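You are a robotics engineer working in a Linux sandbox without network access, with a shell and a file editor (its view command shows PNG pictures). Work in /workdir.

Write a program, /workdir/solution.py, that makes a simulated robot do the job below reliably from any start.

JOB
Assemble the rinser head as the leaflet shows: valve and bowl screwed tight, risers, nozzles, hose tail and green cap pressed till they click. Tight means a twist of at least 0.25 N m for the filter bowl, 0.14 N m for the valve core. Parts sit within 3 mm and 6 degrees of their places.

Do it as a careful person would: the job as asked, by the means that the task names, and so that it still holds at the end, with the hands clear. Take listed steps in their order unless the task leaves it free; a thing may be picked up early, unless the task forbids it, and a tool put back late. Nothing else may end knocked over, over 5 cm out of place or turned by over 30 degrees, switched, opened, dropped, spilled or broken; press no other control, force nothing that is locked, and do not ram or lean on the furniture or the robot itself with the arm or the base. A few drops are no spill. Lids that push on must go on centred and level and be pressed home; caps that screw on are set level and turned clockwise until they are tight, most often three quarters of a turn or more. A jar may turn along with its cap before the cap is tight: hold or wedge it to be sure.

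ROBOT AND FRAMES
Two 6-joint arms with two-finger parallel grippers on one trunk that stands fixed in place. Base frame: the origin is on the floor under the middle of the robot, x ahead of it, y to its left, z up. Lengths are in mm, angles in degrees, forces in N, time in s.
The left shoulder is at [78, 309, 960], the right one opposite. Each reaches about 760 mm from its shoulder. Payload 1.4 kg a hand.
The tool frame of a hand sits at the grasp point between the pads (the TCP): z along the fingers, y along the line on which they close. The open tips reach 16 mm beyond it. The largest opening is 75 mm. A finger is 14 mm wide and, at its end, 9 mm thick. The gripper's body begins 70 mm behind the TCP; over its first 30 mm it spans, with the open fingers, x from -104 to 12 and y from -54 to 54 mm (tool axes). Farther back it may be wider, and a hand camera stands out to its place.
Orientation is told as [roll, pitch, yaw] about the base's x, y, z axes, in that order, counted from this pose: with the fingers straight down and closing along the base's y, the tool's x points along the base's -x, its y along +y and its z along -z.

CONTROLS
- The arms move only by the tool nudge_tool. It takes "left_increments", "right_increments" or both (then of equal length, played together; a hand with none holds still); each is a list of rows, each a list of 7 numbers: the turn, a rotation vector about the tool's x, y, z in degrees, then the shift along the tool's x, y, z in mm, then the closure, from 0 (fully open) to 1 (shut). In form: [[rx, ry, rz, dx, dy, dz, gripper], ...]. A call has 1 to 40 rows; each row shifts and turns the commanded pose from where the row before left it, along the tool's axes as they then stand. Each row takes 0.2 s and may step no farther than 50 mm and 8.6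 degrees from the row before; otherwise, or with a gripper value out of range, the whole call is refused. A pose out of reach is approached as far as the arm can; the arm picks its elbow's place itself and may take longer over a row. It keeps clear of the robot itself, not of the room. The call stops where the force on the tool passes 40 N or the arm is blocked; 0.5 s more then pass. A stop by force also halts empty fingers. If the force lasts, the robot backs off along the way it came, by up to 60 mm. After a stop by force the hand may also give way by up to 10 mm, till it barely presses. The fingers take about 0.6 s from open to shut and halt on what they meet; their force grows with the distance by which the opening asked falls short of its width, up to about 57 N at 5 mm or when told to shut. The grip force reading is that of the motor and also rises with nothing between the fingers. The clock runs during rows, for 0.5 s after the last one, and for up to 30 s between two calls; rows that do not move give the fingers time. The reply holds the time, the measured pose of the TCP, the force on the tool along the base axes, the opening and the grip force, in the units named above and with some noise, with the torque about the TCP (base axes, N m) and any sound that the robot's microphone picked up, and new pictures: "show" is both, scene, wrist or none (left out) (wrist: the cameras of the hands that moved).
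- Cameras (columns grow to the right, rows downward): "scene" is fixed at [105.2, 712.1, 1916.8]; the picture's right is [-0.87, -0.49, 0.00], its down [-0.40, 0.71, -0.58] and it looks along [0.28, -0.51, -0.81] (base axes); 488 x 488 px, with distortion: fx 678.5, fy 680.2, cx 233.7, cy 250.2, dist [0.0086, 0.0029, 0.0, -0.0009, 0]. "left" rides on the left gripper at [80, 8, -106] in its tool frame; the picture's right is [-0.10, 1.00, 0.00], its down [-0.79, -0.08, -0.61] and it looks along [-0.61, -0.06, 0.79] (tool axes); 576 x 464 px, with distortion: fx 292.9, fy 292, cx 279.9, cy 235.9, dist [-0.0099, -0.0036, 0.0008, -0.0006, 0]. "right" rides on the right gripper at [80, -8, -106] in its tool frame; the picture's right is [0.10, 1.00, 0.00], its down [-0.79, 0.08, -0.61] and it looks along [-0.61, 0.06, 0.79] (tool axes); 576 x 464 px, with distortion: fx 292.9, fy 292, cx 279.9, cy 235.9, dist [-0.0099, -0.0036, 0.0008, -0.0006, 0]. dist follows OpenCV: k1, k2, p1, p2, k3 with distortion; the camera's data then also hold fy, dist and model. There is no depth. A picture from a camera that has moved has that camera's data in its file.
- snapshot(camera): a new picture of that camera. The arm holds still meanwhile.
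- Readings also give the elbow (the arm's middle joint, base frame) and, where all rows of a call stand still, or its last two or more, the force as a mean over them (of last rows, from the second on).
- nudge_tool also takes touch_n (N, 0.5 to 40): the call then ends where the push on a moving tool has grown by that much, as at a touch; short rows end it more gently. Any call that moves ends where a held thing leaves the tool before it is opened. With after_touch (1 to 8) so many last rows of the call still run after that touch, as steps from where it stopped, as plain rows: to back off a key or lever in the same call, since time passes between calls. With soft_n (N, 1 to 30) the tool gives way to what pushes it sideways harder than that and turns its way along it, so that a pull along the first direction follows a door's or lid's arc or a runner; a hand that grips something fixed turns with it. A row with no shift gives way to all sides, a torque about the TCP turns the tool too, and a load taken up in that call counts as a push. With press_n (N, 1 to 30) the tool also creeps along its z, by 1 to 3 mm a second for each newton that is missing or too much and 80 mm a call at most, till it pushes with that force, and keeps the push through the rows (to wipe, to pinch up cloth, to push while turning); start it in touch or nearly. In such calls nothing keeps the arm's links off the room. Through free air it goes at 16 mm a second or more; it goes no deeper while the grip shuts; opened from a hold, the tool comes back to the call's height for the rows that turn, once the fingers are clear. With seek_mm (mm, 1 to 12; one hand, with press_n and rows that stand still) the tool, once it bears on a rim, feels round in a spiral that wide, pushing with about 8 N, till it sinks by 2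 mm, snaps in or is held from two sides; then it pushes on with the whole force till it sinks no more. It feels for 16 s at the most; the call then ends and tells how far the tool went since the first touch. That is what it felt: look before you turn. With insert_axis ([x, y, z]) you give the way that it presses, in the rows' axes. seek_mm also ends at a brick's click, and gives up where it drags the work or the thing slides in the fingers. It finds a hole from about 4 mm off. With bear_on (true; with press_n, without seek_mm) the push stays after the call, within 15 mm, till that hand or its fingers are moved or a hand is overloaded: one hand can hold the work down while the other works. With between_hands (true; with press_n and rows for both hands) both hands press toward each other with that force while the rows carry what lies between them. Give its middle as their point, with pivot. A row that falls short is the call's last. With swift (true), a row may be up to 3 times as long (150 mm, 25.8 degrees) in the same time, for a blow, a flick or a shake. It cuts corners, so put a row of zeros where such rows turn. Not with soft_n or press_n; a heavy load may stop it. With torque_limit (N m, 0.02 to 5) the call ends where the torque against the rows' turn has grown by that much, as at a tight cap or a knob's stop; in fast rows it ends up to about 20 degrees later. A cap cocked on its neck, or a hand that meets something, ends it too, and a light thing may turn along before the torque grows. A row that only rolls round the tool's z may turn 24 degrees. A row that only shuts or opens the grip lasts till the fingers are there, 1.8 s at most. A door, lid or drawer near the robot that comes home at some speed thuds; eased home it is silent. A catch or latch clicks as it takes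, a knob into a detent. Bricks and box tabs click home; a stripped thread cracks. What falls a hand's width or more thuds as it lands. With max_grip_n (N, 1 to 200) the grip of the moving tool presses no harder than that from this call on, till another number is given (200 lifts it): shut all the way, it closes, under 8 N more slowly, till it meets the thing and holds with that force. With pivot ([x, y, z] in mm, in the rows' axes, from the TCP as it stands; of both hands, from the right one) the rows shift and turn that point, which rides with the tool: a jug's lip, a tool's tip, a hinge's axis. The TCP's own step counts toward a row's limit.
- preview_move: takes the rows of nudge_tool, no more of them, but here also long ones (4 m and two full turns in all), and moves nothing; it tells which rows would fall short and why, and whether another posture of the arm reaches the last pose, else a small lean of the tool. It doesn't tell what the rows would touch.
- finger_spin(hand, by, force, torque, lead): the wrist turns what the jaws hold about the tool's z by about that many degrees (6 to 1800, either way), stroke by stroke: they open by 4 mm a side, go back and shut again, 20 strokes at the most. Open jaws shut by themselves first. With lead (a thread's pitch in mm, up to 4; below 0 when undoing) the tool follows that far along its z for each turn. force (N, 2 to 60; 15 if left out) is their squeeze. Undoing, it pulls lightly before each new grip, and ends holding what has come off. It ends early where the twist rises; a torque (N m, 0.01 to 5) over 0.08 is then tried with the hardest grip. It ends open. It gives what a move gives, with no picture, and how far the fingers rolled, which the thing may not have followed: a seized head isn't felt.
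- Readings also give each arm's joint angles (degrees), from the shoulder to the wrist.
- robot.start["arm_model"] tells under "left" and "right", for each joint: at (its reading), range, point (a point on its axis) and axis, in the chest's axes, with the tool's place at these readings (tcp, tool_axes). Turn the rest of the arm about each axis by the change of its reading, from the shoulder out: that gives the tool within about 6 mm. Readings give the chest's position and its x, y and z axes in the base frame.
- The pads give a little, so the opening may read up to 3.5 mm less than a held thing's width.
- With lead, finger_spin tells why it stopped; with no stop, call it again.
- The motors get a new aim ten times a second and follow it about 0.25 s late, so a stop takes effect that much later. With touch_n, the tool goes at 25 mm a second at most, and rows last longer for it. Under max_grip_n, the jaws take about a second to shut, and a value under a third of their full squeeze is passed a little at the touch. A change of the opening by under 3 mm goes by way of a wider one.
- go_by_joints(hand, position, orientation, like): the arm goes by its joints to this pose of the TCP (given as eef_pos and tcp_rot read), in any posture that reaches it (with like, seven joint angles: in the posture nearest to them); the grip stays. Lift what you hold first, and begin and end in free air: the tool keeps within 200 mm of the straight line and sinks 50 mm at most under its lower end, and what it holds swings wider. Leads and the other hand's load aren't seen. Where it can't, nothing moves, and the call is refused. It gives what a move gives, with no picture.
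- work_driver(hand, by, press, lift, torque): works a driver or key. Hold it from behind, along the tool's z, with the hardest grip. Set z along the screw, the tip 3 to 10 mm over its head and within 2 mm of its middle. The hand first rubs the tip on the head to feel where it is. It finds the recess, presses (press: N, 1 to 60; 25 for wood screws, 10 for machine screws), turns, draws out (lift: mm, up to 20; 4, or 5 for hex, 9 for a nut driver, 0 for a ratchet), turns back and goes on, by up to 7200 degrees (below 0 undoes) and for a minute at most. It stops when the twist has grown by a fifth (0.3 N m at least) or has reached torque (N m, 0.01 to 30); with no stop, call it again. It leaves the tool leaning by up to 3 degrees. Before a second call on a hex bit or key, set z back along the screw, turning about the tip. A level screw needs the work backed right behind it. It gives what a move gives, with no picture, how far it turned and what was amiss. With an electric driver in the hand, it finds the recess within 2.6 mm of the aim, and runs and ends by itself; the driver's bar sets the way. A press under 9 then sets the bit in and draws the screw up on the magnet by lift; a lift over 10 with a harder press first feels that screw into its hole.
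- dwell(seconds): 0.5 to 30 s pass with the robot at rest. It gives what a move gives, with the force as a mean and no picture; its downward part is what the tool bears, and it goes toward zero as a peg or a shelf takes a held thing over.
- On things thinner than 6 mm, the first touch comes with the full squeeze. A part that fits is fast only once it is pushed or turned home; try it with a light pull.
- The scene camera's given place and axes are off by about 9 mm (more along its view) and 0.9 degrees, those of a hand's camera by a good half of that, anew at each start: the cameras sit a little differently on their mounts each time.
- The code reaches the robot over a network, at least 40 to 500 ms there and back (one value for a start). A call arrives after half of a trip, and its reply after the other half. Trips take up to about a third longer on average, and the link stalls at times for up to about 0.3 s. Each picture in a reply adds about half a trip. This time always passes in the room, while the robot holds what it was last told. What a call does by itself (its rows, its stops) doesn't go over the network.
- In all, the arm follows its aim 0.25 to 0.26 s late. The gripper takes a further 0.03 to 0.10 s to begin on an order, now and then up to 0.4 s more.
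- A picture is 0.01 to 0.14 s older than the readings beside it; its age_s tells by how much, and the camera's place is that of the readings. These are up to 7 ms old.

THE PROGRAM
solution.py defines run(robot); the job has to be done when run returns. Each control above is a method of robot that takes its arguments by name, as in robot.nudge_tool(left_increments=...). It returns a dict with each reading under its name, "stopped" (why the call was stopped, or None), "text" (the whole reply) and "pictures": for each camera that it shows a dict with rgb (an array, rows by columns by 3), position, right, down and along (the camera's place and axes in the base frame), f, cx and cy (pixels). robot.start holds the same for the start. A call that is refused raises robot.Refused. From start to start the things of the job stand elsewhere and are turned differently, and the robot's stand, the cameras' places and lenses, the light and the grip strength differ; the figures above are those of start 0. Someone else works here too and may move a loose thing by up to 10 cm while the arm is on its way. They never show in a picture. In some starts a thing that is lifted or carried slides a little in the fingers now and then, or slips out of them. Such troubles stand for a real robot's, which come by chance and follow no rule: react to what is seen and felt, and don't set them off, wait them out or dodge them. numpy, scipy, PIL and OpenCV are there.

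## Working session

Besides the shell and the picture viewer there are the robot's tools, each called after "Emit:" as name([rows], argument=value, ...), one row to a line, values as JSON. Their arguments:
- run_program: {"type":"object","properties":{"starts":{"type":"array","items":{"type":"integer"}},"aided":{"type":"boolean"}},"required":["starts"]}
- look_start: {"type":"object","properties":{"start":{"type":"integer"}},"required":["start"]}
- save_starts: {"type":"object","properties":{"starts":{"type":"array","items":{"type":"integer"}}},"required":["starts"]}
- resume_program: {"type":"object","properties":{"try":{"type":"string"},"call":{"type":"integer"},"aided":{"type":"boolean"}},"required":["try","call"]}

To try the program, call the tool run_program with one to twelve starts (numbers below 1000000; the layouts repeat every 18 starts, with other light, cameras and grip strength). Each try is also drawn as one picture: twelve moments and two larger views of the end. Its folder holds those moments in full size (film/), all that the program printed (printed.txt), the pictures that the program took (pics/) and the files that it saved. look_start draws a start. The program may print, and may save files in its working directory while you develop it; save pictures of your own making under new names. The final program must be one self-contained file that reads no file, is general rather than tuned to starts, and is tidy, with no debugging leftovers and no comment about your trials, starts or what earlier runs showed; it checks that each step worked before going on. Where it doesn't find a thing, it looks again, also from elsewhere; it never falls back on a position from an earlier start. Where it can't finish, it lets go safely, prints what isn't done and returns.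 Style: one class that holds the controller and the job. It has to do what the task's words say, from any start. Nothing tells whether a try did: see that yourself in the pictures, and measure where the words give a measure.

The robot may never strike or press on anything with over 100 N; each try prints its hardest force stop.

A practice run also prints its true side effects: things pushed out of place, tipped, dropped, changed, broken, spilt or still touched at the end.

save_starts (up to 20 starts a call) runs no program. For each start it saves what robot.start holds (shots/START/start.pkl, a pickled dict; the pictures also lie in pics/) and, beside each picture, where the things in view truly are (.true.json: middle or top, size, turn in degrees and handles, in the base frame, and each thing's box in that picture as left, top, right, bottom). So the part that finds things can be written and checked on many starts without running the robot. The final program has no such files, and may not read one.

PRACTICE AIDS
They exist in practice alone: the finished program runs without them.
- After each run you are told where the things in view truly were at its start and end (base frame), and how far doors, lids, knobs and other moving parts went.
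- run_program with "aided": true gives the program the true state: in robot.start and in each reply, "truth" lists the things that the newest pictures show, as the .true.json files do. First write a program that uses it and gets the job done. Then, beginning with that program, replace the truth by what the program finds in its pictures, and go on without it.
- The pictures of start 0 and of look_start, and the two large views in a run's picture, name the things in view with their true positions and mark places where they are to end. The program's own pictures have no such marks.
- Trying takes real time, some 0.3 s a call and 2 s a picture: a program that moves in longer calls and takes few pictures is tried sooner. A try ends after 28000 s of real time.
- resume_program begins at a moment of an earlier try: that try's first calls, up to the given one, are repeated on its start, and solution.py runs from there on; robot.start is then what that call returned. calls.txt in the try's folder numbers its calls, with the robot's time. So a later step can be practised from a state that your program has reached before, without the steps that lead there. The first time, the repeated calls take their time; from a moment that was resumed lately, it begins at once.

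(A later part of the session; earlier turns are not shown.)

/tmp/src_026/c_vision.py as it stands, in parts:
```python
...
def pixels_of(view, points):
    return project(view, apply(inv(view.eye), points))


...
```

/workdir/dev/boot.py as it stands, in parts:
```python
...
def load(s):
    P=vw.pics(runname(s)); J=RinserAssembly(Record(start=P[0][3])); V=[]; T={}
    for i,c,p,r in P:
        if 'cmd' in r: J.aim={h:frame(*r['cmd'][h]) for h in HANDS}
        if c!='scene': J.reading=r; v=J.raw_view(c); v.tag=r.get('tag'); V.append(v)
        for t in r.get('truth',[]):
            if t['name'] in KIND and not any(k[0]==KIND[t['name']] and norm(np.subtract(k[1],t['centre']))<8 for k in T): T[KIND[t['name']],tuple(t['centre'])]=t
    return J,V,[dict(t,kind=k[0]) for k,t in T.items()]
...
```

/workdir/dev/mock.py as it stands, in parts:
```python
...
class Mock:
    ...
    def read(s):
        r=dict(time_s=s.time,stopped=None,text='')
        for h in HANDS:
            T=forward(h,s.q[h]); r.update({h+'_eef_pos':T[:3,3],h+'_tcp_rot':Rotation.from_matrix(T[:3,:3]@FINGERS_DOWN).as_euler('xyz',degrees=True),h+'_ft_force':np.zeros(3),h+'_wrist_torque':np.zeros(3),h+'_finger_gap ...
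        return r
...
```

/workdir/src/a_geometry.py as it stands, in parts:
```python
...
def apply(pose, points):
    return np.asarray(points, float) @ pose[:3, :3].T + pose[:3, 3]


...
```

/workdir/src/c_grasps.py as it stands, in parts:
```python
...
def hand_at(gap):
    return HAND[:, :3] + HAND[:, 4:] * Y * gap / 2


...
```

Emit:
run_program(starts=[3,9,0,13,5,4,8,16], aided=true)

```text
start 3: the program ran to its end; ended at 245 s after 154 calls; force stops 0; side effects: none; picture: runs/027_start3/film.png
truly, at the start (base frame, mm): rinser manifold middle [432.0, -364.0, 760.0], turned -101.0 degrees; bowl seal middle [490.0, 90.0, 759.0], turned -90.0 degrees; filter cartridge middle [587.0, -228.0, 770.0], turned -119.0 degrees; spray bar middle [664.0, 156.0, 753.0], turned 88.0 degrees; filter bowl middle [564.0, 49.0, 781.0], turned -113.0 degrees; hose tail middle [607.0, -83.0, 763.0], turned -56.0 degrees; valve core middle [399.0, -79.0, 760.0], turned -143.0 degrees; valve cap middle [439.0, -152.0, 750.0], turned -104.0 degrees; riser pipe middle [496.0, 288.0, 770.0], turned 14.0 degrees; riser pipe middle [626.0, -30.0, 770.0], turned 156.0 degrees; spray nozzle middle [415.0, 305.0, 753.0], turned -73.0 degrees; spray nozzle middle [475.0, -78.0, 753.0], turned -114.0 degrees; spray nozzle middle [407.0, 263.0, 753.0], turned 14.0 degrees; spray nozzle middle [533.0, 172.0, 762.0], turned -5.0 degrees; rinser parts board middle [490.0, 90.0, 753.0], turned -90.0 degrees
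truly, at the end (base frame, mm): rinser manifold middle [432.0, -364.0, 760.0], turned -101.0 degrees; bowl seal middle [490.0, 90.0, 759.0], turned -90.0 degrees; filter cartridge middle [587.0, -228.0, 770.0], turned -119.0 degrees; spray bar middle [664.0, 156.0, 753.0], turned 88.0 degrees; filter bowl middle [564.0, 49.0, 781.0], turned -113.0 degrees; hose tail middle [607.0, -83.0, 763.0], turned -56.0 degrees; valve core middle [399.0, -79.0, 760.0], turned -143.0 degrees; valve cap middle [439.0, -152.0, 750.0], turned -104.0 degrees; riser pipe middle [496.0, 288.0, 770.0], turned 14.0 degrees; riser pipe middle [626.0, -30.0, 770.0], turned 156.0 degrees; spray nozzle middle [415.0, 305.0, 753.0], turned -73.0 degrees; spray nozzle middle [475.0, -78.0, 753.0], turned -114.0 degrees; spray nozzle middle [407.0, 263.0, 753.0], turned 14.0 degrees; spray nozzle middle [533.0, 172.0, 762.0], turned -5.0 degrees; large printing plate middle [856.0, -525.0, 740.0], turned -90.0 degrees; plate cleaner bottle middle [970.0, -250.0, 858.0], turned -75.0 degrees

start 9: the program ran to its end; ended at 263 s after 152 calls; force stops 0; side effects: none; picture: runs/027_start9/film.png
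truly, at the start (base frame, mm): rinser manifold middle [535.0, -195.0, 760.0], turned 119.0 degrees; bowl seal middle [490.0, 240.0, 759.0], turned -90.0 degrees; filter cartridge middle [638.0, 120.0, 770.0], turned 89.0 degrees; spray bar middle [562.0, 271.0, 762.0], turned -91.0 degrees; filter bowl middle [571.0, 95.0, 781.0], turned 28.0 degrees; hose tail middle [593.0, 9.0, 763.0], turned 86.0 degrees; valve core middle [382.0, 70.0, 760.0], turned -42.0 degrees; valve cap middle [466.0, 159.0, 759.0], turned 54.0 degrees; riser pipe middle [355.0, 379.0, 748.0], turned 90.0 degrees; riser pipe middle [651.0, 253.0, 770.0], turned -144.0 degrees; spray nozzle middle [453.0, 261.0, 762.0], turned -22.0 degrees; spray nozzle middle [645.0, 329.0, 753.0], turned 52.0 degrees; spray nozzle middle [490.0, 422.0, 753.0], turned 116.0 degrees; spray nozzle middle [419.0, 409.0, 753.0], turned -82.0 degrees; rinser parts board middle [490.0, 240.0, 753.0], turned -90.0 degrees
truly, at the end (base frame, mm): rinser manifold middle [535.0, -195.0, 760.0], turned 119.0 degrees; bowl seal middle [490.0, 240.0, 759.0], turned -90.0 degrees; filter cartridge middle [638.0, 120.0, 770.0], turned 89.0 degrees; spray bar middle [562.0, 271.0, 762.0], turned -91.0 degrees; filter bowl middle [571.0, 95.0, 781.0], turned 28.0 degrees; hose tail middle [593.0, 9.0, 763.0], turned 86.0 degrees; valve core middle [382.0, 70.0, 760.0], turned -42.0 degrees; valve cap middle [466.0, 159.0, 759.0], turned 54.0 degrees; riser pipe middle [355.0, 379.0, 748.0], turned 90.0 degrees; riser pipe middle [651.0, 253.0, 770.0], turned -144.0 degrees; spray nozzle middle [453.0, 261.0, 762.0], turned -22.0 degrees; spray nozzle middle [645.0, 329.0, 753.0], turned 52.0 degrees; spray nozzle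 middle [490.0, 422.0, 753.0], turned 116.0 degrees; spray nozzle middle [419.0, 409.0, 753.0], turned -82.0 degrees; rinser parts board middle [490.0, 240.0, 753.0], turned -90.0 degrees

start 0: the program ran to its end; ended at 250 s after 186 calls; force stops 0; side effects: none; picture: runs/027_start0/film.png
truly, at the start (base frame, mm): rinser manifold middle [489.0, -247.0, 760.0], turned 141.0 degrees; bowl seal middle [490.0, 140.0, 759.0], turned -90.0 degrees; filter cartridge middle [517.0, 373.0, 770.0], turned 96.0 degrees; spray bar middle [560.0, 182.0, 762.0], turned -90.0 degrees; filter bowl middle [645.0, -52.0, 772.0], turned 45.0 degrees; hose tail middle [454.0, 352.0, 763.0], turned 88.0 degrees; valve core middle [564.0, 11.0, 769.0], turned 35.0 degrees; valve cap middle [648.0, 102.0, 750.0], turned 176.0 degrees; riser pipe middle [566.0, 58.0, 779.0], turned -80.0 degrees; riser pipe middle [442.0, -35.0, 770.0], turned -158.0 degrees; spray nozzle middle [441.0, 73.0, 762.0], turned -9.0 degrees; spray nozzle middle [613.0, 185.0, 753.0], turned -125.0 degrees; spray nozzle middle [473.0, -81.0, 753.0], turned -157.0 degrees; spray nozzle middle [380.0, -82.0, 753.0], turned -130.0 degrees; rinser parts board middle [490.0, 140.0, 753.0], turned -90.0 degrees
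truly, at the end (base frame, mm): rinser manifold middle [489.0, -247.0, 760.0], turned 141.0 degrees; bowl seal middle [490.0, 140.0, 759.0], turned -90.0 degrees; filter cartridge middle [517.0, 373.0, 770.0], turned 96.0 degrees; spray bar middle [560.0, 182.0, 762.0], turned -90.0 degrees; filter bowl middle [645.0, -52.0, 772.0], turned 45.0 degrees; hose tail middle [454.0, 352.0, 763.0], turned 88.0 degrees; valve core middle [564.0, 11.0, 769.0], turned 35.0 degrees; valve cap middle [648.0, 102.0, 750.0], turned 176.0 degrees; riser pipe middle [566.0, 58.0, 779.0], turned -80.0 degrees; riser pipe middle [442.0, -35.0, 770.0], turned -158.0 degrees; spray nozzle middle [441.0, 73.0, 762.0], turned -9.0 degrees; spray nozzle middle [613.0, 185.0, 753.0], turned -125.0 degrees; spray nozzle middle [473.0, -81.0, 753.0], turned -157.0 degrees; spray nozzle middle [380.0, -82.0, 753.0], turned -130.0 degrees; large printing plate middle [856.0, -475.0, 740.0], turned -90.0 degrees

start 13: the program ran to its end; ended at 330 s after 194 calls; force stops 0; side effects: none; picture: runs/027_start13/film.png
truly, at the start (base frame, mm): rinser manifold middle [474.0, -157.0, 760.0], turned -11.0 degrees; bowl seal middle [490.0, 190.0, 759.0], turned -90.0 degrees; filter cartridge middle [643.0, -63.0, 770.0], turned 131.0 degrees; spray bar middle [560.0, 232.0, 762.0], turned -90.0 degrees; filter bowl middle [643.0, 200.0, 772.0], turned -130.0 degrees; hose tail middle [480.0, 396.0, 763.0], turned -7.0 degrees; valve core middle [613.0, 78.0, 760.0], turned 152.0 degrees; valve cap middle [430.0, -12.0, 750.0], turned -77.0 degrees; riser pipe middle [599.0, 1.0, 770.0], turned -22.0 degrees; riser pipe middle [495.0, -7.0, 770.0], turned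 119.0 degrees; spray nozzle middle [535.0, 109.0, 762.0], turned 90.0 degrees; spray nozzle middle [473.0, 303.0, 762.0], turned -72.0 degrees; spray nozzle middle [554.0, 367.0, 753.0], turned -127.0 degrees; spray nozzle middle [610.0, 301.0, 753.0], turned -16.0 degrees; rinser parts board middle [490.0, 190.0, 753.0], turned -90.0 degrees
truly, at the end (base frame, mm): rinser manifold middle [474.0, -157.0, 760.0], turned -11.0 degrees; bowl seal middle [490.0, 190.0, 759.0], turned -90.0 degrees; filter cartridge middle [643.0, -63.0, 770.0], turned 131.0 degrees; spray bar middle [560.0, 232.0, 762.0], turned -90.0 degrees; filter bowl middle [643.0, 200.0, 772.0], turned -130.0 degrees; hose tail middle [480.0, 396.0, 763.0], turned -7.0 degrees; valve core middle [613.0, 78.0, 760.0], turned 152.0 degrees; valve cap middle [430.0, -12.0, 750.0], turned -77.0 degrees; riser pipe middle [599.0, 1.0, 770.0], turned -22.0 degrees; riser pipe middle [495.0, -7.0, 770.0], turned 119.0 degrees; spray nozzle middle [535.0, 109.0, 762.0], turned 90.0 degrees; spray nozzle middle [473.0, 303.0, 762.0], turned -72.0 degrees; spray nozzle middle [554.0, 367.0, 753.0], turned -127.0 degrees; spray nozzle middle [610.0, 301.0, 753.0], turned -16.0 degrees; rinser parts board middle [490.0, 190.0, 753.0], turned -90.0 degrees

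start 5: the program ran to its end; ended at 190 s after 74 calls; force stops 0; side effects: none; picture: runs/027_start5/film.png
truly, at the start (base frame, mm): rinser manifold middle [530.0, -190.0, 760.0], turned -13.0 degrees; bowl seal middle [490.0, 140.0, 759.0], turned -90.0 degrees; filter cartridge middle [500.0, 384.0, 770.0], turned -148.0 degrees; spray bar middle [560.0, 182.0, 762.0], turned -90.0 degrees; filter bowl middle [622.0, 7.0, 776.0], turned 66.0 degrees; hose tail middle [613.0, -60.0, 763.0], turned -126.0 degrees; valve core middle [453.0, 195.0, 769.0], turned 167.0 degrees; valve cap middle [399.0, 313.0, 750.0], turned -177.0 degrees; riser pipe middle [649.0, 154.0, 770.0], turned -44.0 degrees; riser pipe middle [526.0, -40.0, 770.0], turned 142.0 degrees; spray nozzle middle [580.0, 308.0, 753.0], turned -6.0 degrees; spray nozzle middle [455.0, 316.0, 749.0], turned 0.0 degrees; spray nozzle middle [458.0, -6.0, 762.0], turned -51.0 degrees; spray nozzle middle [518.0, 320.0, 753.0], turned -170.0 degrees; rinser parts board middle [490.0, 140.0, 753.0], turned -90.0 degrees
truly, at the end (base frame, mm): rinser manifold middle [530.0, -190.0, 760.0], turned -13.0 degrees; bowl seal middle [490.0, 140.0, 759.0], turned -90.0 degrees; filter cartridge middle [500.0, 384.0, 770.0], turned -148.0 degrees; spray bar middle [560.0, 182.0, 762.0], turned -90.0 degrees; filter bowl middle [622.0, 7.0, 776.0], turned 66.0 degrees; hose tail middle [613.0, -60.0, 763.0], turned -126.0 degrees; valve core middle [453.0, 195.0, 769.0], turned 167.0 degrees; valve cap middle [399.0, 313.0, 750.0], turned -177.0 degrees; riser pipe middle [649.0, 154.0, 770.0], turned -44.0 degrees; riser pipe middle [526.0, -40.0, 770.0], turned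 142.0 degrees; spray nozzle middle [580.0, 308.0, 753.0], turned -6.0 degrees; spray nozzle middle [455.0, 316.0, 749.0], turned 0.0 degrees; spray nozzle middle [458.0, -6.0, 762.0], turned -51.0 degrees; spray nozzle middle [518.0, 320.0, 753.0], turned -170.0 degrees; rinser parts board middle [490.0, 140.0, 753.0], turned -90.0 degrees

start 4: the program ran to its end; ended at 364 s after 193 calls; force stops 0; side effects: none; picture: runs/027_start4/film.png
truly, at the start (base frame, mm): rinser manifold middle [496.0, -275.0, 760.0], turned -92.0 degrees; bowl seal middle [490.0, 90.0, 759.0], turned -90.0 degrees; filter cartridge middle [469.0, -84.0, 770.0], turned -96.0 degrees; spray bar middle [560.0, 132.0, 762.0], turned -90.0 degrees; filter bowl middle [579.0, -20.0, 781.0], turned -145.0 degrees; hose tail middle [380.0, -210.0, 763.0], turned 102.0 degrees; valve core middle [609.0, -178.0, 760.0], turned 126.0 degrees; valve cap middle [507.0, -25.0, 759.0], turned 172.0 degrees; riser pipe middle [372.0, -41.0, 770.0], turned 176.0 degrees; riser pipe middle [471.0, 301.0, 770.0], turned 100.0 degrees; spray nozzle middle [522.0, 221.0, 762.0], turned 124.0 degrees; spray nozzle middle [605.0, 81.0, 753.0], turned 69.0 degrees; spray nozzle middle [444.0, -10.0, 762.0], turned -29.0 degrees; spray nozzle middle [473.0, 265.0, 753.0], turned -172.0 degrees; rinser parts board middle [490.0, 90.0, 753.0], turned -90.0 degrees
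truly, at the end (base frame, mm): rinser manifold middle [496.0, -275.0, 760.0], turned -92.0 degrees; bowl seal middle [488.0, 91.0, 759.0], turned -90.0 degrees; filter cartridge middle [469.0, -84.0, 770.0], turned -96.0 degrees; spray bar middle [559.0, 139.0, 762.0], turned -90.0 degrees; filter bowl middle [580.0, -23.0, 781.0], turned -144.0 degrees; hose tail middle [380.0, -210.0, 763.0], turned 102.0 degrees; valve core middle [610.0, -177.0, 760.0], turned 126.0 degrees; valve cap middle [507.0, -25.0, 759.0], turned 172.0 degrees; riser pipe middle [372.0, -41.0, 770.0], turned 176.0 degrees; riser pipe middle [471.0, 301.0, 770.0], turned 100.0 degrees; spray nozzle middle [521.0, 221.0, 762.0], turned 103.0 degrees; spray nozzle middle [604.0, 83.0, 753.0], turned 68.0 degrees; spray nozzle middle [444.0, -10.0, 762.0], turned -29.0 degrees; spray nozzle middle [473.0, 265.0, 753.0], turned -172.0 degrees; rinser parts board middle [490.0, 90.0, 753.0], turned -90.0 degrees; leaflet middle [784.0, 94.0, 873.0], turned -94.0 degrees

start 8: the program ran to its end; ended at 340 s after 159 calls; force stops 0; side effects: none; picture: runs/027_start8/film.png
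truly, at the start (base frame, mm): rinser manifold middle [548.0, -301.0, 760.0], turned -173.0 degrees; bowl seal middle [490.0, 40.0, 759.0], turned -90.0 degrees; filter cartridge middle [371.0, 228.0, 770.0], turned 127.0 degrees; spray bar middle [522.0, 211.0, 753.0], turned 0.0 degrees; filter bowl middle [470.0, -58.0, 781.0], turned -82.0 degrees; hose tail middle [373.0, -242.0, 763.0], turned 150.0 degrees; valve core middle [633.0, -72.0, 760.0], turned 133.0 degrees; valve cap middle [377.0, -183.0, 750.0], turned -161.0 degrees; riser pipe middle [623.0, 152.0, 770.0], turned -29.0 degrees; riser pipe middle [633.0, -21.0, 770.0], turned -54.0 degrees; spray nozzle middle [523.0, -28.0, 762.0], turned 74.0 degrees; spray nozzle middle [374.0, 6.0, 753.0], turned -51.0 degrees; spray nozzle middle [556.0, 143.0, 762.0], turned -122.0 degrees; spray nozzle middle [486.0, 146.0, 762.0], turned 154.0 degrees; rinser parts board middle [490.0, 40.0, 753.0], turned -90.0 degrees
truly, at the end (base frame, mm): rinser manifold middle [548.0, -301.0, 760.0], turned -173.0 degrees; bowl seal middle [490.0, 40.0, 759.0], turned -90.0 degrees; filter cartridge middle [371.0, 228.0, 770.0], turned 127.0 degrees; spray bar middle [522.0, 211.0, 753.0], turned 0.0 degrees; filter bowl middle [470.0, -58.0, 781.0], turned -82.0 degrees; hose tail middle [373.0, -242.0, 763.0], turned 150.0 degrees; valve core middle [632.0, -75.0, 760.0], turned 134.0 degrees; valve cap middle [377.0, -183.0, 750.0], turned -161.0 degrees; riser pipe middle [623.0, 152.0, 770.0], turned -29.0 degrees; riser pipe middle [635.0, -23.0, 770.0], turned -54.0 degrees; spray nozzle middle [523.0, -28.0, 762.0], turned 74.0 degrees; spray nozzle middle [374.0, 6.0, 753.0], turned -51.0 degrees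; spray nozzle middle [555.0, 144.0, 762.0], turned -112.0 degrees; spray nozzle middle [486.0, 146.0, 762.0], turned 154.0 degrees; rinser parts board middle [490.0, 40.0, 753.0], turned -90.0 degrees

start 16: the program ran to its end; ended at 338 s after 178 calls; force stops 0; side effects: none; picture: runs/027_start16/film.png
truly, at the start (base frame, mm): rinser manifold middle [516.0, -320.0, 760.0], turned -94.0 degrees; bowl seal middle [513.0, 56.0, 759.0], turned -94.0 degrees; filter cartridge middle [524.0, -134.0, 770.0], turned 49.0 degrees; spray bar middle [585.0, 93.0, 762.0], turned -94.0 degrees; filter bowl middle [683.0, 124.0, 772.0], turned 87.0 degrees; hose tail middle [530.0, 183.0, 772.0], turned 115.0 degrees; valve core middle [621.0, -134.0, 760.0], turned -12.0 degrees; valve cap middle [671.0, 28.0, 750.0], turned -65.0 degrees; riser pipe middle [435.0, 281.0, 770.0], turned 134.0 degrees; riser pipe middle [504.0, 293.0, 770.0], turned 127.0 degrees; spray nozzle middle [572.0, -75.0, 762.0], turned 92.0 degrees; spray nozzle middle [481.0, -53.0, 762.0], turned 134.0 degrees; spray nozzle middle [491.0, 253.0, 753.0], turned 132.0 degrees; spray nozzle middle [645.0, -214.0, 753.0], turned -92.0 degrees; rinser parts board middle [513.0, 56.0, 753.0], turned -94.0 degrees
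truly, at the end (base frame, mm): rinser manifold middle [516.0, -320.0, 760.0], turned -94.0 degrees; bowl seal middle [513.0, 55.0, 759.0], turned -143.0 degrees; filter cartridge middle [524.0, -134.0, 770.0], turned 49.0 degrees; spray bar middle [585.0, 93.0, 762.0], turned -94.0 degrees; filter bowl middle [682.0, 125.0, 772.0], turned 86.0 degrees; hose tail middle [530.0, 183.0, 772.0], turned 115.0 degrees; valve core middle [620.0, -137.0, 760.0], turned -4.0 degrees; valve cap middle [671.0, 28.0, 750.0], turned -65.0 degrees; riser pipe middle [435.0, 281.0, 770.0], turned 134.0 degrees; riser pipe middle [504.0, 293.0, 770.0], turned 127.0 degrees; spray nozzle middle [573.0, -77.0, 762.0], turned 91.0 degrees; spray nozzle middle [481.0, -53.0, 762.0], turned 134.0 degrees; spray nozzle middle [491.0, 253.0, 753.0], turned 132.0 degrees; rinser parts board middle [513.0, 56.0, 753.0], turned -94.0 degrees; leaflet middle [845.0, -67.0, 873.0], turned -91.0 degrees
```

```bash
cd /workdir; for s in 3 9 0 13; do grep -h -E "PROBE|no place|Trace|Error" runs/027_start$s/log.txt; echo; done; for s in 4 8 16; do grep -h -E "MOVE|arrive|SETBACK|Error" runs/027_start$s/log.txt | cut -c1-110; echo; done; tail -3 runs/027_start5/log.txt; ls runs/027_start5
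```

```text
PROBE table 0 True lean -0.8 h 15.2 [20.3 20.2 15.2 15.5 15.5 15.2] F [2.0, 0.3, 5.7] T [-0.12  0.01  0.  ] edge [-10.5  52.1 -10. ]
PROBE table 30 False lean -31.8 h 16.0 [19.7 18.4 17.  16.1 16.  16. ] F [1.2, 1.2, 5.2] T [0.1  0.04 0.02] edge [ 37.6 -57.5 -34.6]
PROBE table 35 True lean -35.8 h 17.0 [19.7 19.  17.8 17.1 17.1 17. ] F [1.9, 0.0, 5.7] T [ 0.06  0.03 -0.02] edge [  4.7 -64.5 -15.2]
PROBE table 40 True lean -40.9 h 16.5 [20.1 19.3 16.7 16.6 16.7 16.5] F [0.9, 1.4, 3.7] T [ 0.14  0.03 -0.03] edge [  3.2 -62.  -15.4]
PROBE table 45 True lean -46.3 h 16.5 [18.4 18.5 17.2 16.5 16.4 16.5] F [1.4, 2.0, 4.8] T [ 0.06  0.04 -0.01] edge [  1.8 -62.8 -15.9]
PROBE table 50 True lean -54.5 h 15.3 [18.9 19.3 16.5 16.1 15.4 15.3] F [-1.1, -0.8, 5.2] T [-0.09 -0.01  0.01] edge [-7.9 -3.3 -4.5]
PROBE table 60 True lean -59.0 h 23.5 [25.9 25.8 24.1 24.1 23.7 23.5] F [2.3, -0.1, 5.9] T [-0.13  0.99 -0.11] edge [  2.8 -62.8 -12.9]

PROBE table 0 True lean 2.3 h 15.6 [20.2 17.9 15.6 15.5 15.6 15.6] F [0.9, -0.5, 10.2] T [ 0.24 -0.11 -0.03] edge [24.4 42.5 -7.1]
PROBE table 33 True lean -34.6 h 17.2 [19.6 17.2 16.9 17.  17.2] F [-0.6, -1.4, 7.6] T [-0.12  0.05  0.06] edge [-25.  -43.3   8.7]
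PROBE table 38 True lean -40.7 h 17.5 [22.2 18.3 17.5 17.7 17.5] F [-1.2, -2.4, 8.3] T [-0.23  0.06  0.09] edge [-30.1 -20.   17.2]
PROBE table 43 True lean -43.9 h 17.4 [21.8 17.9 17.5 17.7 17.4] F [-0.6, -2.3, 7.7] T [-0.15 -0.02  0.06] edge [-21.9 -42.2  13.2]
PROBE table -45 True lean 43.6 h 31.3 [37.2 34.5 31.4 31.4 31.2 31.3] F [2.3, -1.9, 6.3] T [ 0.3  -0.84  0.09] edge [ 7.5 31.1 18.5]
PROBE table -52 True lean 51.1 h 44.5 [50.5 48.6 45.7 45.  44.6 44.5] F [1.3, -0.8, 4.8] T [ 0.16 -0.58  0.13] edge [-5.  32.2 28.3]
PROBE table -58 True lean 56.4 h 53.9 [58.4 55.6 54.  54.1 54.  53.9] F [0.8, -0.8, 4.5] T [ 0.15 -0.54  0.13] edge [-15.9  30.5  32.6]

PROBE edge 12 True lean -33.2 h 18.4 [25.7 23.3 19.1 19.  18.5 18.4] F [-1.5, -0.8, 7.1] T [-0.23 -0.12 -0.01] edge [-16.4  -0.5   3.1]
PROBE edge 22 True lean -33.5 h 17.4 [22.6 20.8 18.4 17.1 17.3 17.4] F [-0.6, -1.0, 6.3] T [-0.18  0.05  0.1 ] edge [-24.1  -0.5   7. ]
PROBE edge 34 True lean -34.1 h 18.0 [22.9 19.8 18.3 17.9 18.2 18. ] F [-1.5, -1.4, 7.6] T [-0.17  0.03  0.05] edge [-33.   -0.7  14. ]
PROBE edge 48 True lean -33.5 h 17.8 [23.1 19.9 18.1 17.9 17.9 17.8] F [-0.9, -1.6, 7.7] T [-0.21  0.06  0.08] edge [-46.1  -0.6  21.6]
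PROBE edge 62 True lean -33.1 h 18.6 [23.1 21.  18.2 18.3 18.5 18.6] F [-1.7, -0.1, 6.5] T [-0.19  0.03  0.01] edge [-56.2  -0.7  28.7]
PROBE edge 78 True lean -32.1 h 18.8 [24.2 21.1 19.3 18.9 19.2 18.8] F [-1.0, -2.2, 8.9] T [-0.26  0.02  0.06] edge [-70.9  -1.   36.5]

PROBE edge 12 True lean -25.8 h 36.4 [42.3 39.  36.3 36.4 36.4 36.4] F [-1.6, -1.6, 10.5] T [-0.14 -0.1   0.02] edge [-6.8  0.8 16.3]
PROBE edge 22 True lean -29.2 h 19.9 [22.8 20.9 19.4 19.4 19.5 19.9] F [-3.4, -1.4, 13.9] T [-0.26  0.1   0.01] edge [-25.1  -0.9   7.5]
PROBE edge 34 True lean -29.1 h 20.0 [23.2 21.3 19.2 19.5 19.7 20. ] F [-3.9, -1.7, 14.9] T [-0.27  0.06  0.02] edge [-35.3  -0.8  12.8]
PROBE edge 48 True lean -28.3 h 19.6 [25.6 23.3 20.8 19.8 19.5 19.6] F [-0.9, -1.2, 9.3] T [-0.18 -0.    0.01] edge [-46.3  -0.9  17.5]
PROBE edge 62 True lean -28.2 h 20.0 [22.7 21.1 19.4 19.4 19.7 20. ] F [-2.7, -2.3, 15.0] T [-0.26  0.04  0.  ] edge [-59.4  -0.7  23.9]
PROBE edge 78 True lean -27.1 h 20.1 [23.4 22.5 20.  19.4 20.  20.1] F [-1.5, -3.0, 11.8] T [-0.24  0.02  0.03] edge [-73.9  -0.6  30. ]

MOVE nozzle left to 0 > 0 [ 24.  67.  51.  34. 102.  20.]
  arrive 6 [1.2 1.1 1.]
MOVE core right to 0 > 0 [  7.  73.  37.  65.  84. 114.]
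  arrive 1 [0.6 0. 0.6]
MOVE nozzle left to 0 > 0 [ 8. 67. 47. 67. 90. 17.]
  arrive 11 [-1.6 0.3 2.5]
MOVE bowl right to 0 > 0 [29. 66. 48. 36. 95.  5.]
  arrive 3 [-1.3 0.8 -1.6]
MOVE seal left to 0 > 0 [23. 68. 47. 66. 90. 42.]
  arrive 1 [-1. -0.5 0.1]

MOVE core right to 0 > 0 [ 17.  71.  44.  32.  70. -25.]
  arrive 1 [-0.1 0.3 1.5]
MOVE riser right to 0 > 0 [ 20.  73.  40.  30.  62. -29.]
  arrive 2 [0.7 -0.8 0.7]
MOVE riser left to 0 > 0 [15. 69. 41. 43. 94.  2.]
MOVE nozzle left to 0 > 0 [18. 59. 64. 39. 94.  4.]
  arrive 2 [0.1 2.1 0.8]
MOVE nozzle right to 0 > 0 [30. 53. 79. 19. 89.  2.]
MOVE seal right to 0 > 0 [  45.   74.   36.   69.   97. -104.]
MOVE nozzle left to 0 > 0 [17. 68. 47. 69. 91. 24.]
MOVE bowl right to 0 > 0 [ 34.  65.  47.  69.  89. -45.]
MOVE nozzle right to 0 > 0 [ 58.  50.  92.  39. 112. -90.]
MOVE cap right to 0 > 0 [ 21.  40. 103.  38.  89.  -8.]
MOVE tail right to 0 > 0 [  5.  28. 120.  34.  67. -94.]
MOVE cartridge left to 0 > 0 [13. 43. 92. 56. 91. -0.]

MOVE nozzle right to 0 > 0 [ 11.  69.  49.  34. 102.  18.]
  arrive 3 [-0.1 -1.2 -0.5]
MOVE bowl left to 0 > 0 [16. 71. 41. 27. 88. -6.]
  arrive 2 [-0.3 0.2 0.4]
MOVE nozzle right to 0 > 0 [  33.   73.   39.   63.  106. -108.]
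  arrive 1 [-0.5 -0.4 1.]
MOVE core right to 0 > 0 [ 15.  68.  49.  35.  79. -22.]
  arrive 1 [-1.6 1.2 -0.8]
MOVE seal left to 0 > 0 [28. 67. 47. 57. 95. 35.]
  arrive 4 [-0. -0.6 1.4]

CHECKPOINT survey call 49
END
cpu 48 rss 271
calls.pkl
calls.txt
film
film.png
log.txt
pics
portrait0.pkl
portrait1.pkl
portrait2.pkl
portrait3.pkl
portrait4.pkl
printed.txt
solution.py
```

```bash
cd /workdir; cat > dev/portrait.py <<'E'
exec(open('/workdir/dev/boot.py').read())
ims=[]
for k in range(5):
    rgb,eye,focal,centre,dist,T,gap=pickle.load(open(f'runs/027_start5/portrait{k}.pkl','rb'))
    v=Record(rgb=rgb,eye=eye,focal=focal,centre=centre,dist=dist); z=3
    im=cv2.resize(np.clip(rgb*1.5,0,255).astype(np.uint8),None,fx=z,fy=z,interpolation=cv2.INTER_CUBIC)
    P=hand_at(gap); P=P[P[:,2]>-75]
    for u in pixels_of(v,apply(T,P)): cv2.circle(im,tuple(np.round((u+.5)*z-.5).astype(int)),2,(255,0,255),-1)
    c=(pixels_of(v,apply(T,[-40,0,-40]))+.5)*z
    ims.append(cv2.getRectSubPix(im,(760,640),(float(c[0]),float(c[1])))[::-1,::-1])
cv2.imwrite('v/p1.png',np.vstack([np.hstack(ims[:2]),np.hstack(ims[2:4])])[...,::-1])
E
python3 dev/portrait.py; grep -v CHECK runs/027_start8/log.txt | sed -n 28,60p | cut -c1-170
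```

```text
  ## track nozzle err [ 1.1 -0.5 -1.5] tilt 0.0/0 yaw 74.0  [0. 0. 0.] LOST
  ## GAP nozzle err [ 1.1 -0.5 -1.5] tilt 0.0/0 yaw 74.0 
MOVE seal right to 0 > 0 [  45.   74.   36.   69.   97. -104.]
  bearings True [ 1.7 -0.4 -0.2]
  ## track seal err [ 1.9 -1.8  0.5] tilt 0.0/0 yaw -90.0  [ 1.2 -0.6  0.4] same
  ## GAP nozzle err [ 1.1 -0.5 -1.5] tilt 0.0/0 yaw 74.0 
MOVE nozzle left to 0 > 0 [17. 68. 47. 69. 91. 24.]
  bearings True [-3.7  2.3  0.2]
  ## track nozzle err [ 2.5 -1.5 -0.9] tilt 0.0/0 yaw 154.0  [ 1.2 -0.2 -0.3] same
  ## GAP nozzle err [ 1.1 -0.5 -1.5] tilt 0.0/0 yaw 74.0 
MOVE bowl right to 0 > 0 [ 34.  65.  47.  69.  89. -45.]
  bearings True [ 1.2 -1.  -0.3]
  ## track bowl err [ 1.2 -0.8 -0.6] tilt 0.0/0 yaw -82.0  [-0.1 -0.2  0.5] same
  ## GAP nozzle err [ 1.1 -0.5 -1.5] tilt 0.0/0 yaw 74.0 
MOVE nozzle right to 0 > 0 [ 58.  50.  92.  39. 112. -90.]
  bearings True [ 2.1 -0.4 -0.8]
  ## track nozzle err [ 1.4 -0.9 -0.5] tilt 0.0/0 yaw -51.0  [ 0.1 -0.3 -0.2] same
  ## GAP nozzle err [ 1.1 -0.5 -1.5] tilt 0.0/0 yaw 74.0 
MOVE cap right to 0 > 0 [ 21.  40. 103.  38.  89.  -8.]
  bearings True [ 1.4 -0.5 -0.1]
  ## track cap err [ 1.  -0.7  0.9] tilt 0.0/0 yaw -161.0  [ 0.4 -0.   0. ] same
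  ## GAP nozzle err [ 1.1 -0.5 -1.5] tilt 0.0/0 yaw 74.0 
MOVE tail right to 0 > 0 [  5.  28. 120.  34.  67. -94.]
  bearings True [1.1 0.2 0.8]
  ## track tail err [-0.5  0.7 -0.1] tilt 0.0/0 yaw 150.0  [-0.5  1.5  0.1] same
  ## GAP nozzle err [ 1.1 -0.5 -1.5] tilt 0.0/0 yaw 74.0 
MOVE cartridge left to 0 > 0 [13. 43. 92. 56. 91. -0.]
  bearings True [2.2 1.  0.8]
  ## track cartridge err [ 2.5 -0.8  0.8] tilt 1.2/0 yaw 127.0  [1.2 0.4 2.7] same
  ## GAP nozzle err [ 1.1 -0.5 -1.5] tilt 0.0/0 yaw 74.0 
END
cpu 83 rss 285
```

View /workdir/v/p1.png

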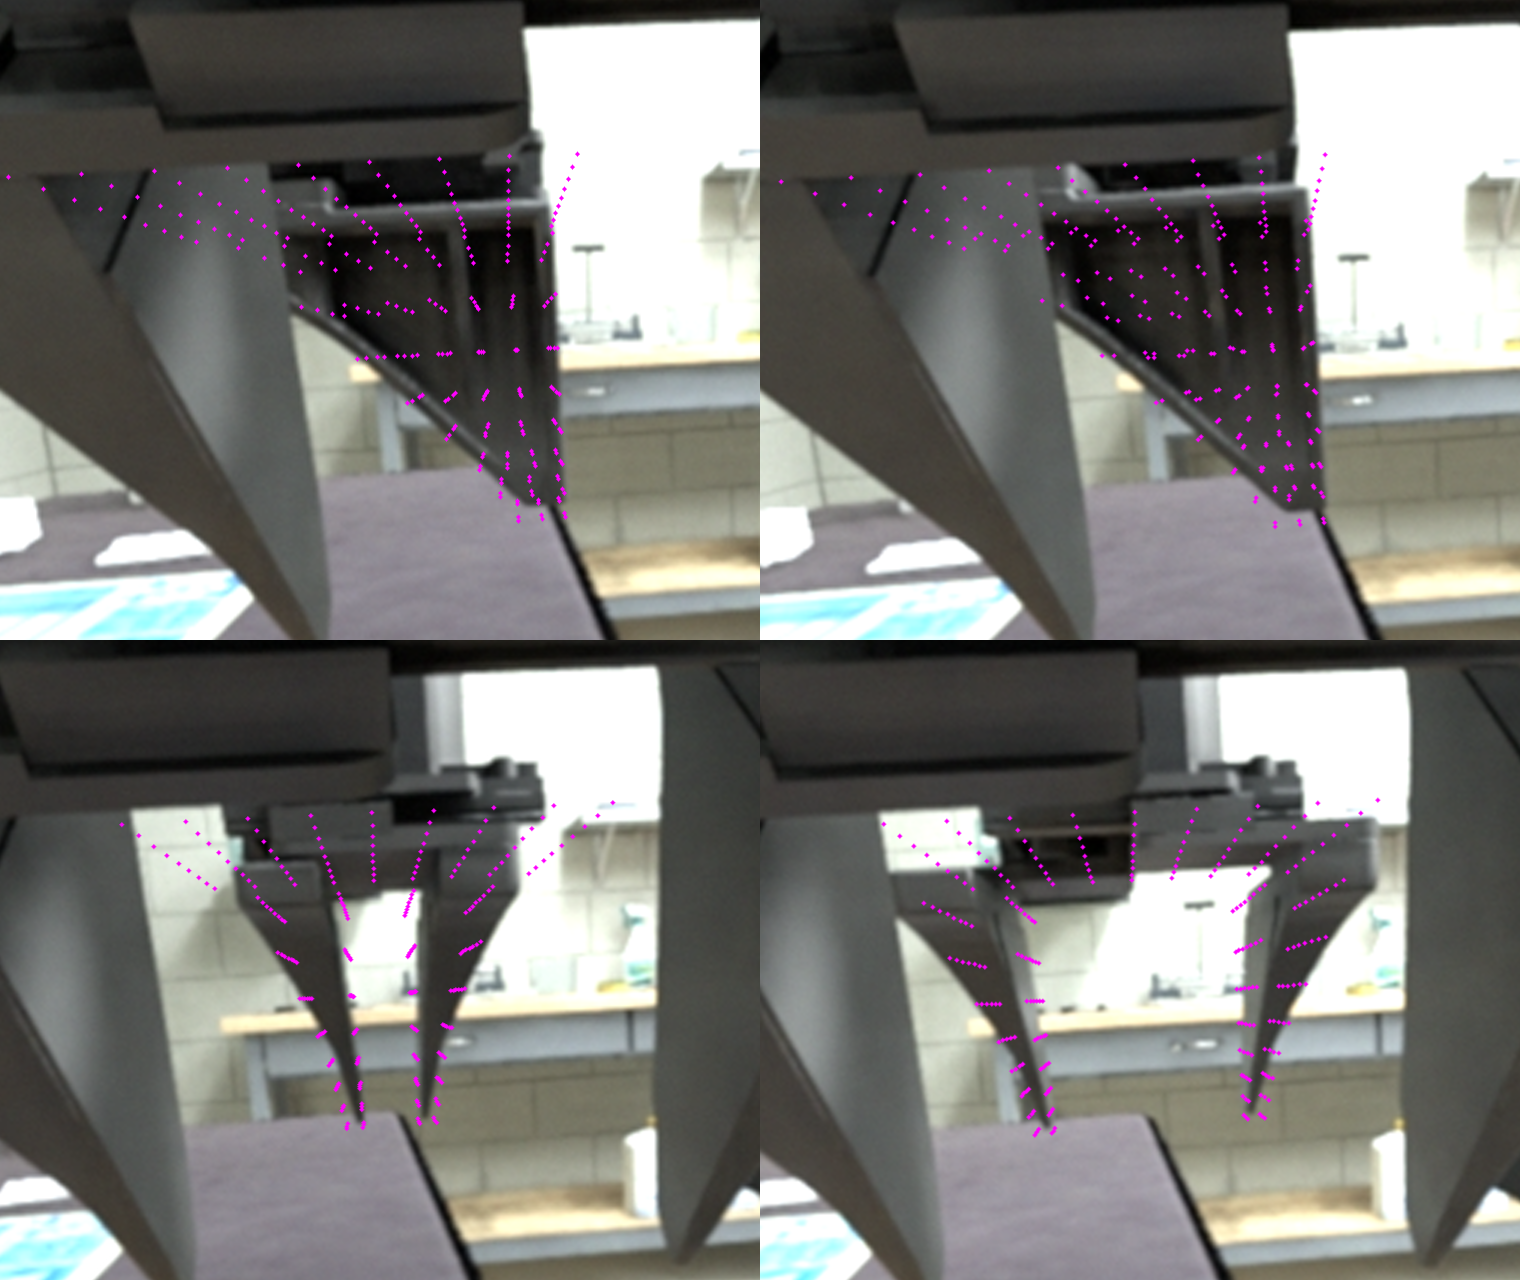

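```bash
cd /workdir; cat > dev/portrait.py <<'E'
exec(open('/workdir/dev/boot.py').read())
ims=[]
for k in (4,0):
    rgb,eye,focal,centre,dist,T,gap=pickle.load(open(f'runs/027_start5/portrait{k}.pkl','rb'))
    v=Record(rgb=rgb,eye=eye,focal=focal,centre=centre,dist=dist); z=2.2
    im=cv2.resize(np.clip((rgb/255)**.6*290,0,255).astype(np.uint8),None,fx=z,fy=z,interpolation=cv2.INTER_CUBIC)
    for side in (1,-1):
      for y in (0,24):
        P=np.array([(x,side*(gap/2+y),zz) for x,zz in ((-62,-43),(-75,-40),(-98,-50),(-104,-70),(7,-70))])
        for u in pixels_of(v,apply(T,P)): cv2.circle(im,tuple(np.round((u+.5)*z-.5).astype(int)),3,(255,0,255) if y else (0,255,0),-1)
    c=(pixels_of(v,apply(T,[-50,0,-40]))+.5)*z
    ims.append(cv2.getRectSubPix(im,(760,480),(float(c[0]),float(c[1])))[::-1,::-1])
cv2.imwrite('v/p1.png',np.hstack(ims)[...,::-1])
E
python3 dev/portrait.py; grep -v CHECK runs/027_start8/log.txt | sed -n 14,28p | cut -c1-170; ls runs/027_start8/my | head -30
```

```text
  ## held riser err [-1.3 -2.3  0.8] tilt 0.4/1 yaw -54.0  d [-0.  0.  0.  0.] q 0.88 s 1.45
  bearings False [0. 0. 0.]
MOVE riser left to 0 > 0 [15. 69. 41. 43. 94.  2.]
  bearings False [0. 0. 0.]
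  ## track riser err [10.1 -3.8 -0.9] tilt 0.0/0 yaw -29.0  [ 8.2 -2.3 -0.4] OTHER
MOVE nozzle left to 0 > 0 [18. 59. 64. 39. 94.  4.]
  bearings True [0.7 1.  0.3]
  ## track nozzle err [ 3.8 -2.1 -1.3] tilt 0.0/0 yaw -122.0  [ 2.2 -1.3  0. ] same
  arrive 2 [0.1 2.1 0.8]
  ## held nozzle err [ 4.3 -2.  -1. ] tilt 1.5/2 yaw -123.0  d [ 1.1  0.1  0.5 -0.3] q 0.70 s 1.47
  ## held nozzle err [ 2.7 -2.9 -1.9] tilt 0.1/1 yaw -113.0  d [ 0.1  0.  -0.1 -0. ] q 0.73 s 1.51
  bearings False [0. 0. 0.]
MOVE nozzle right to 0 > 0 [30. 53. 79. 19. 89.  2.]
  bearings True [ 2.3 -1.7 -0.4]
  ## track nozzle err [ 1.1 -0.5 -1.5] tilt 0.0/0 yaw 74.0  [0. 0. 0.] LOST
0052_look_core.jpg
0052_look_core.pkl
0060_held_core.jpg
0060_held_core.pkl
0063_held_core.jpg
0063_held_core.pkl
0074_look_riser.jpg
0074_look_riser.pkl
0083_held_riser.jpg
0083_held_riser.pkl
0086_held_riser.jpg
0086_held_riser.pkl
0101_look_riser.jpg
0101_look_riser.pkl
0105_look_nozzle.jpg
0105_look_nozzle.pkl
0115_held_nozzle.jpg
0115_held_nozzle.pkl
0118_held_nozzle.jpg
0118_held_nozzle.pkl
0132_look_nozzle.jpg
0132_look_nozzle.pkl
0135_look_seal.jpg
0135_look_seal.pkl
0140_look_nozzle.jpg
0140_look_nozzle.pkl
0145_look_bowl.jpg
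0145_look_bowl.pkl
0148_look_nozzle.jpg
0148_look_nozzle.pkl
```

View /workdir/v/p1.png

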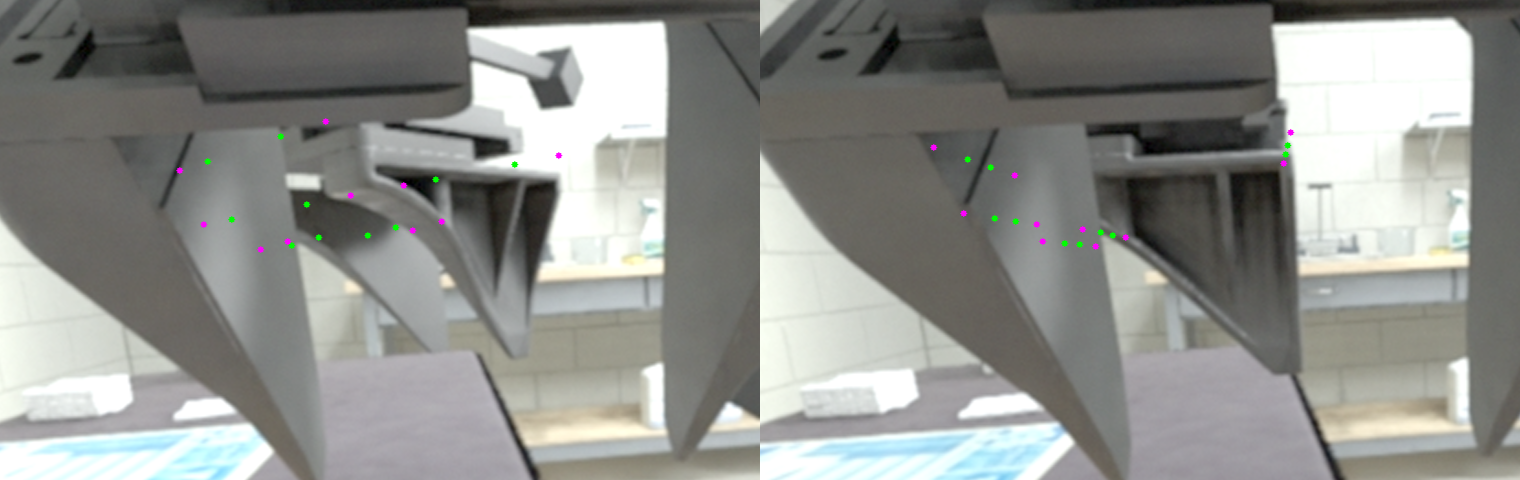

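View /workdir/runs/027_start8/my/0132_look_nozzle.jpg

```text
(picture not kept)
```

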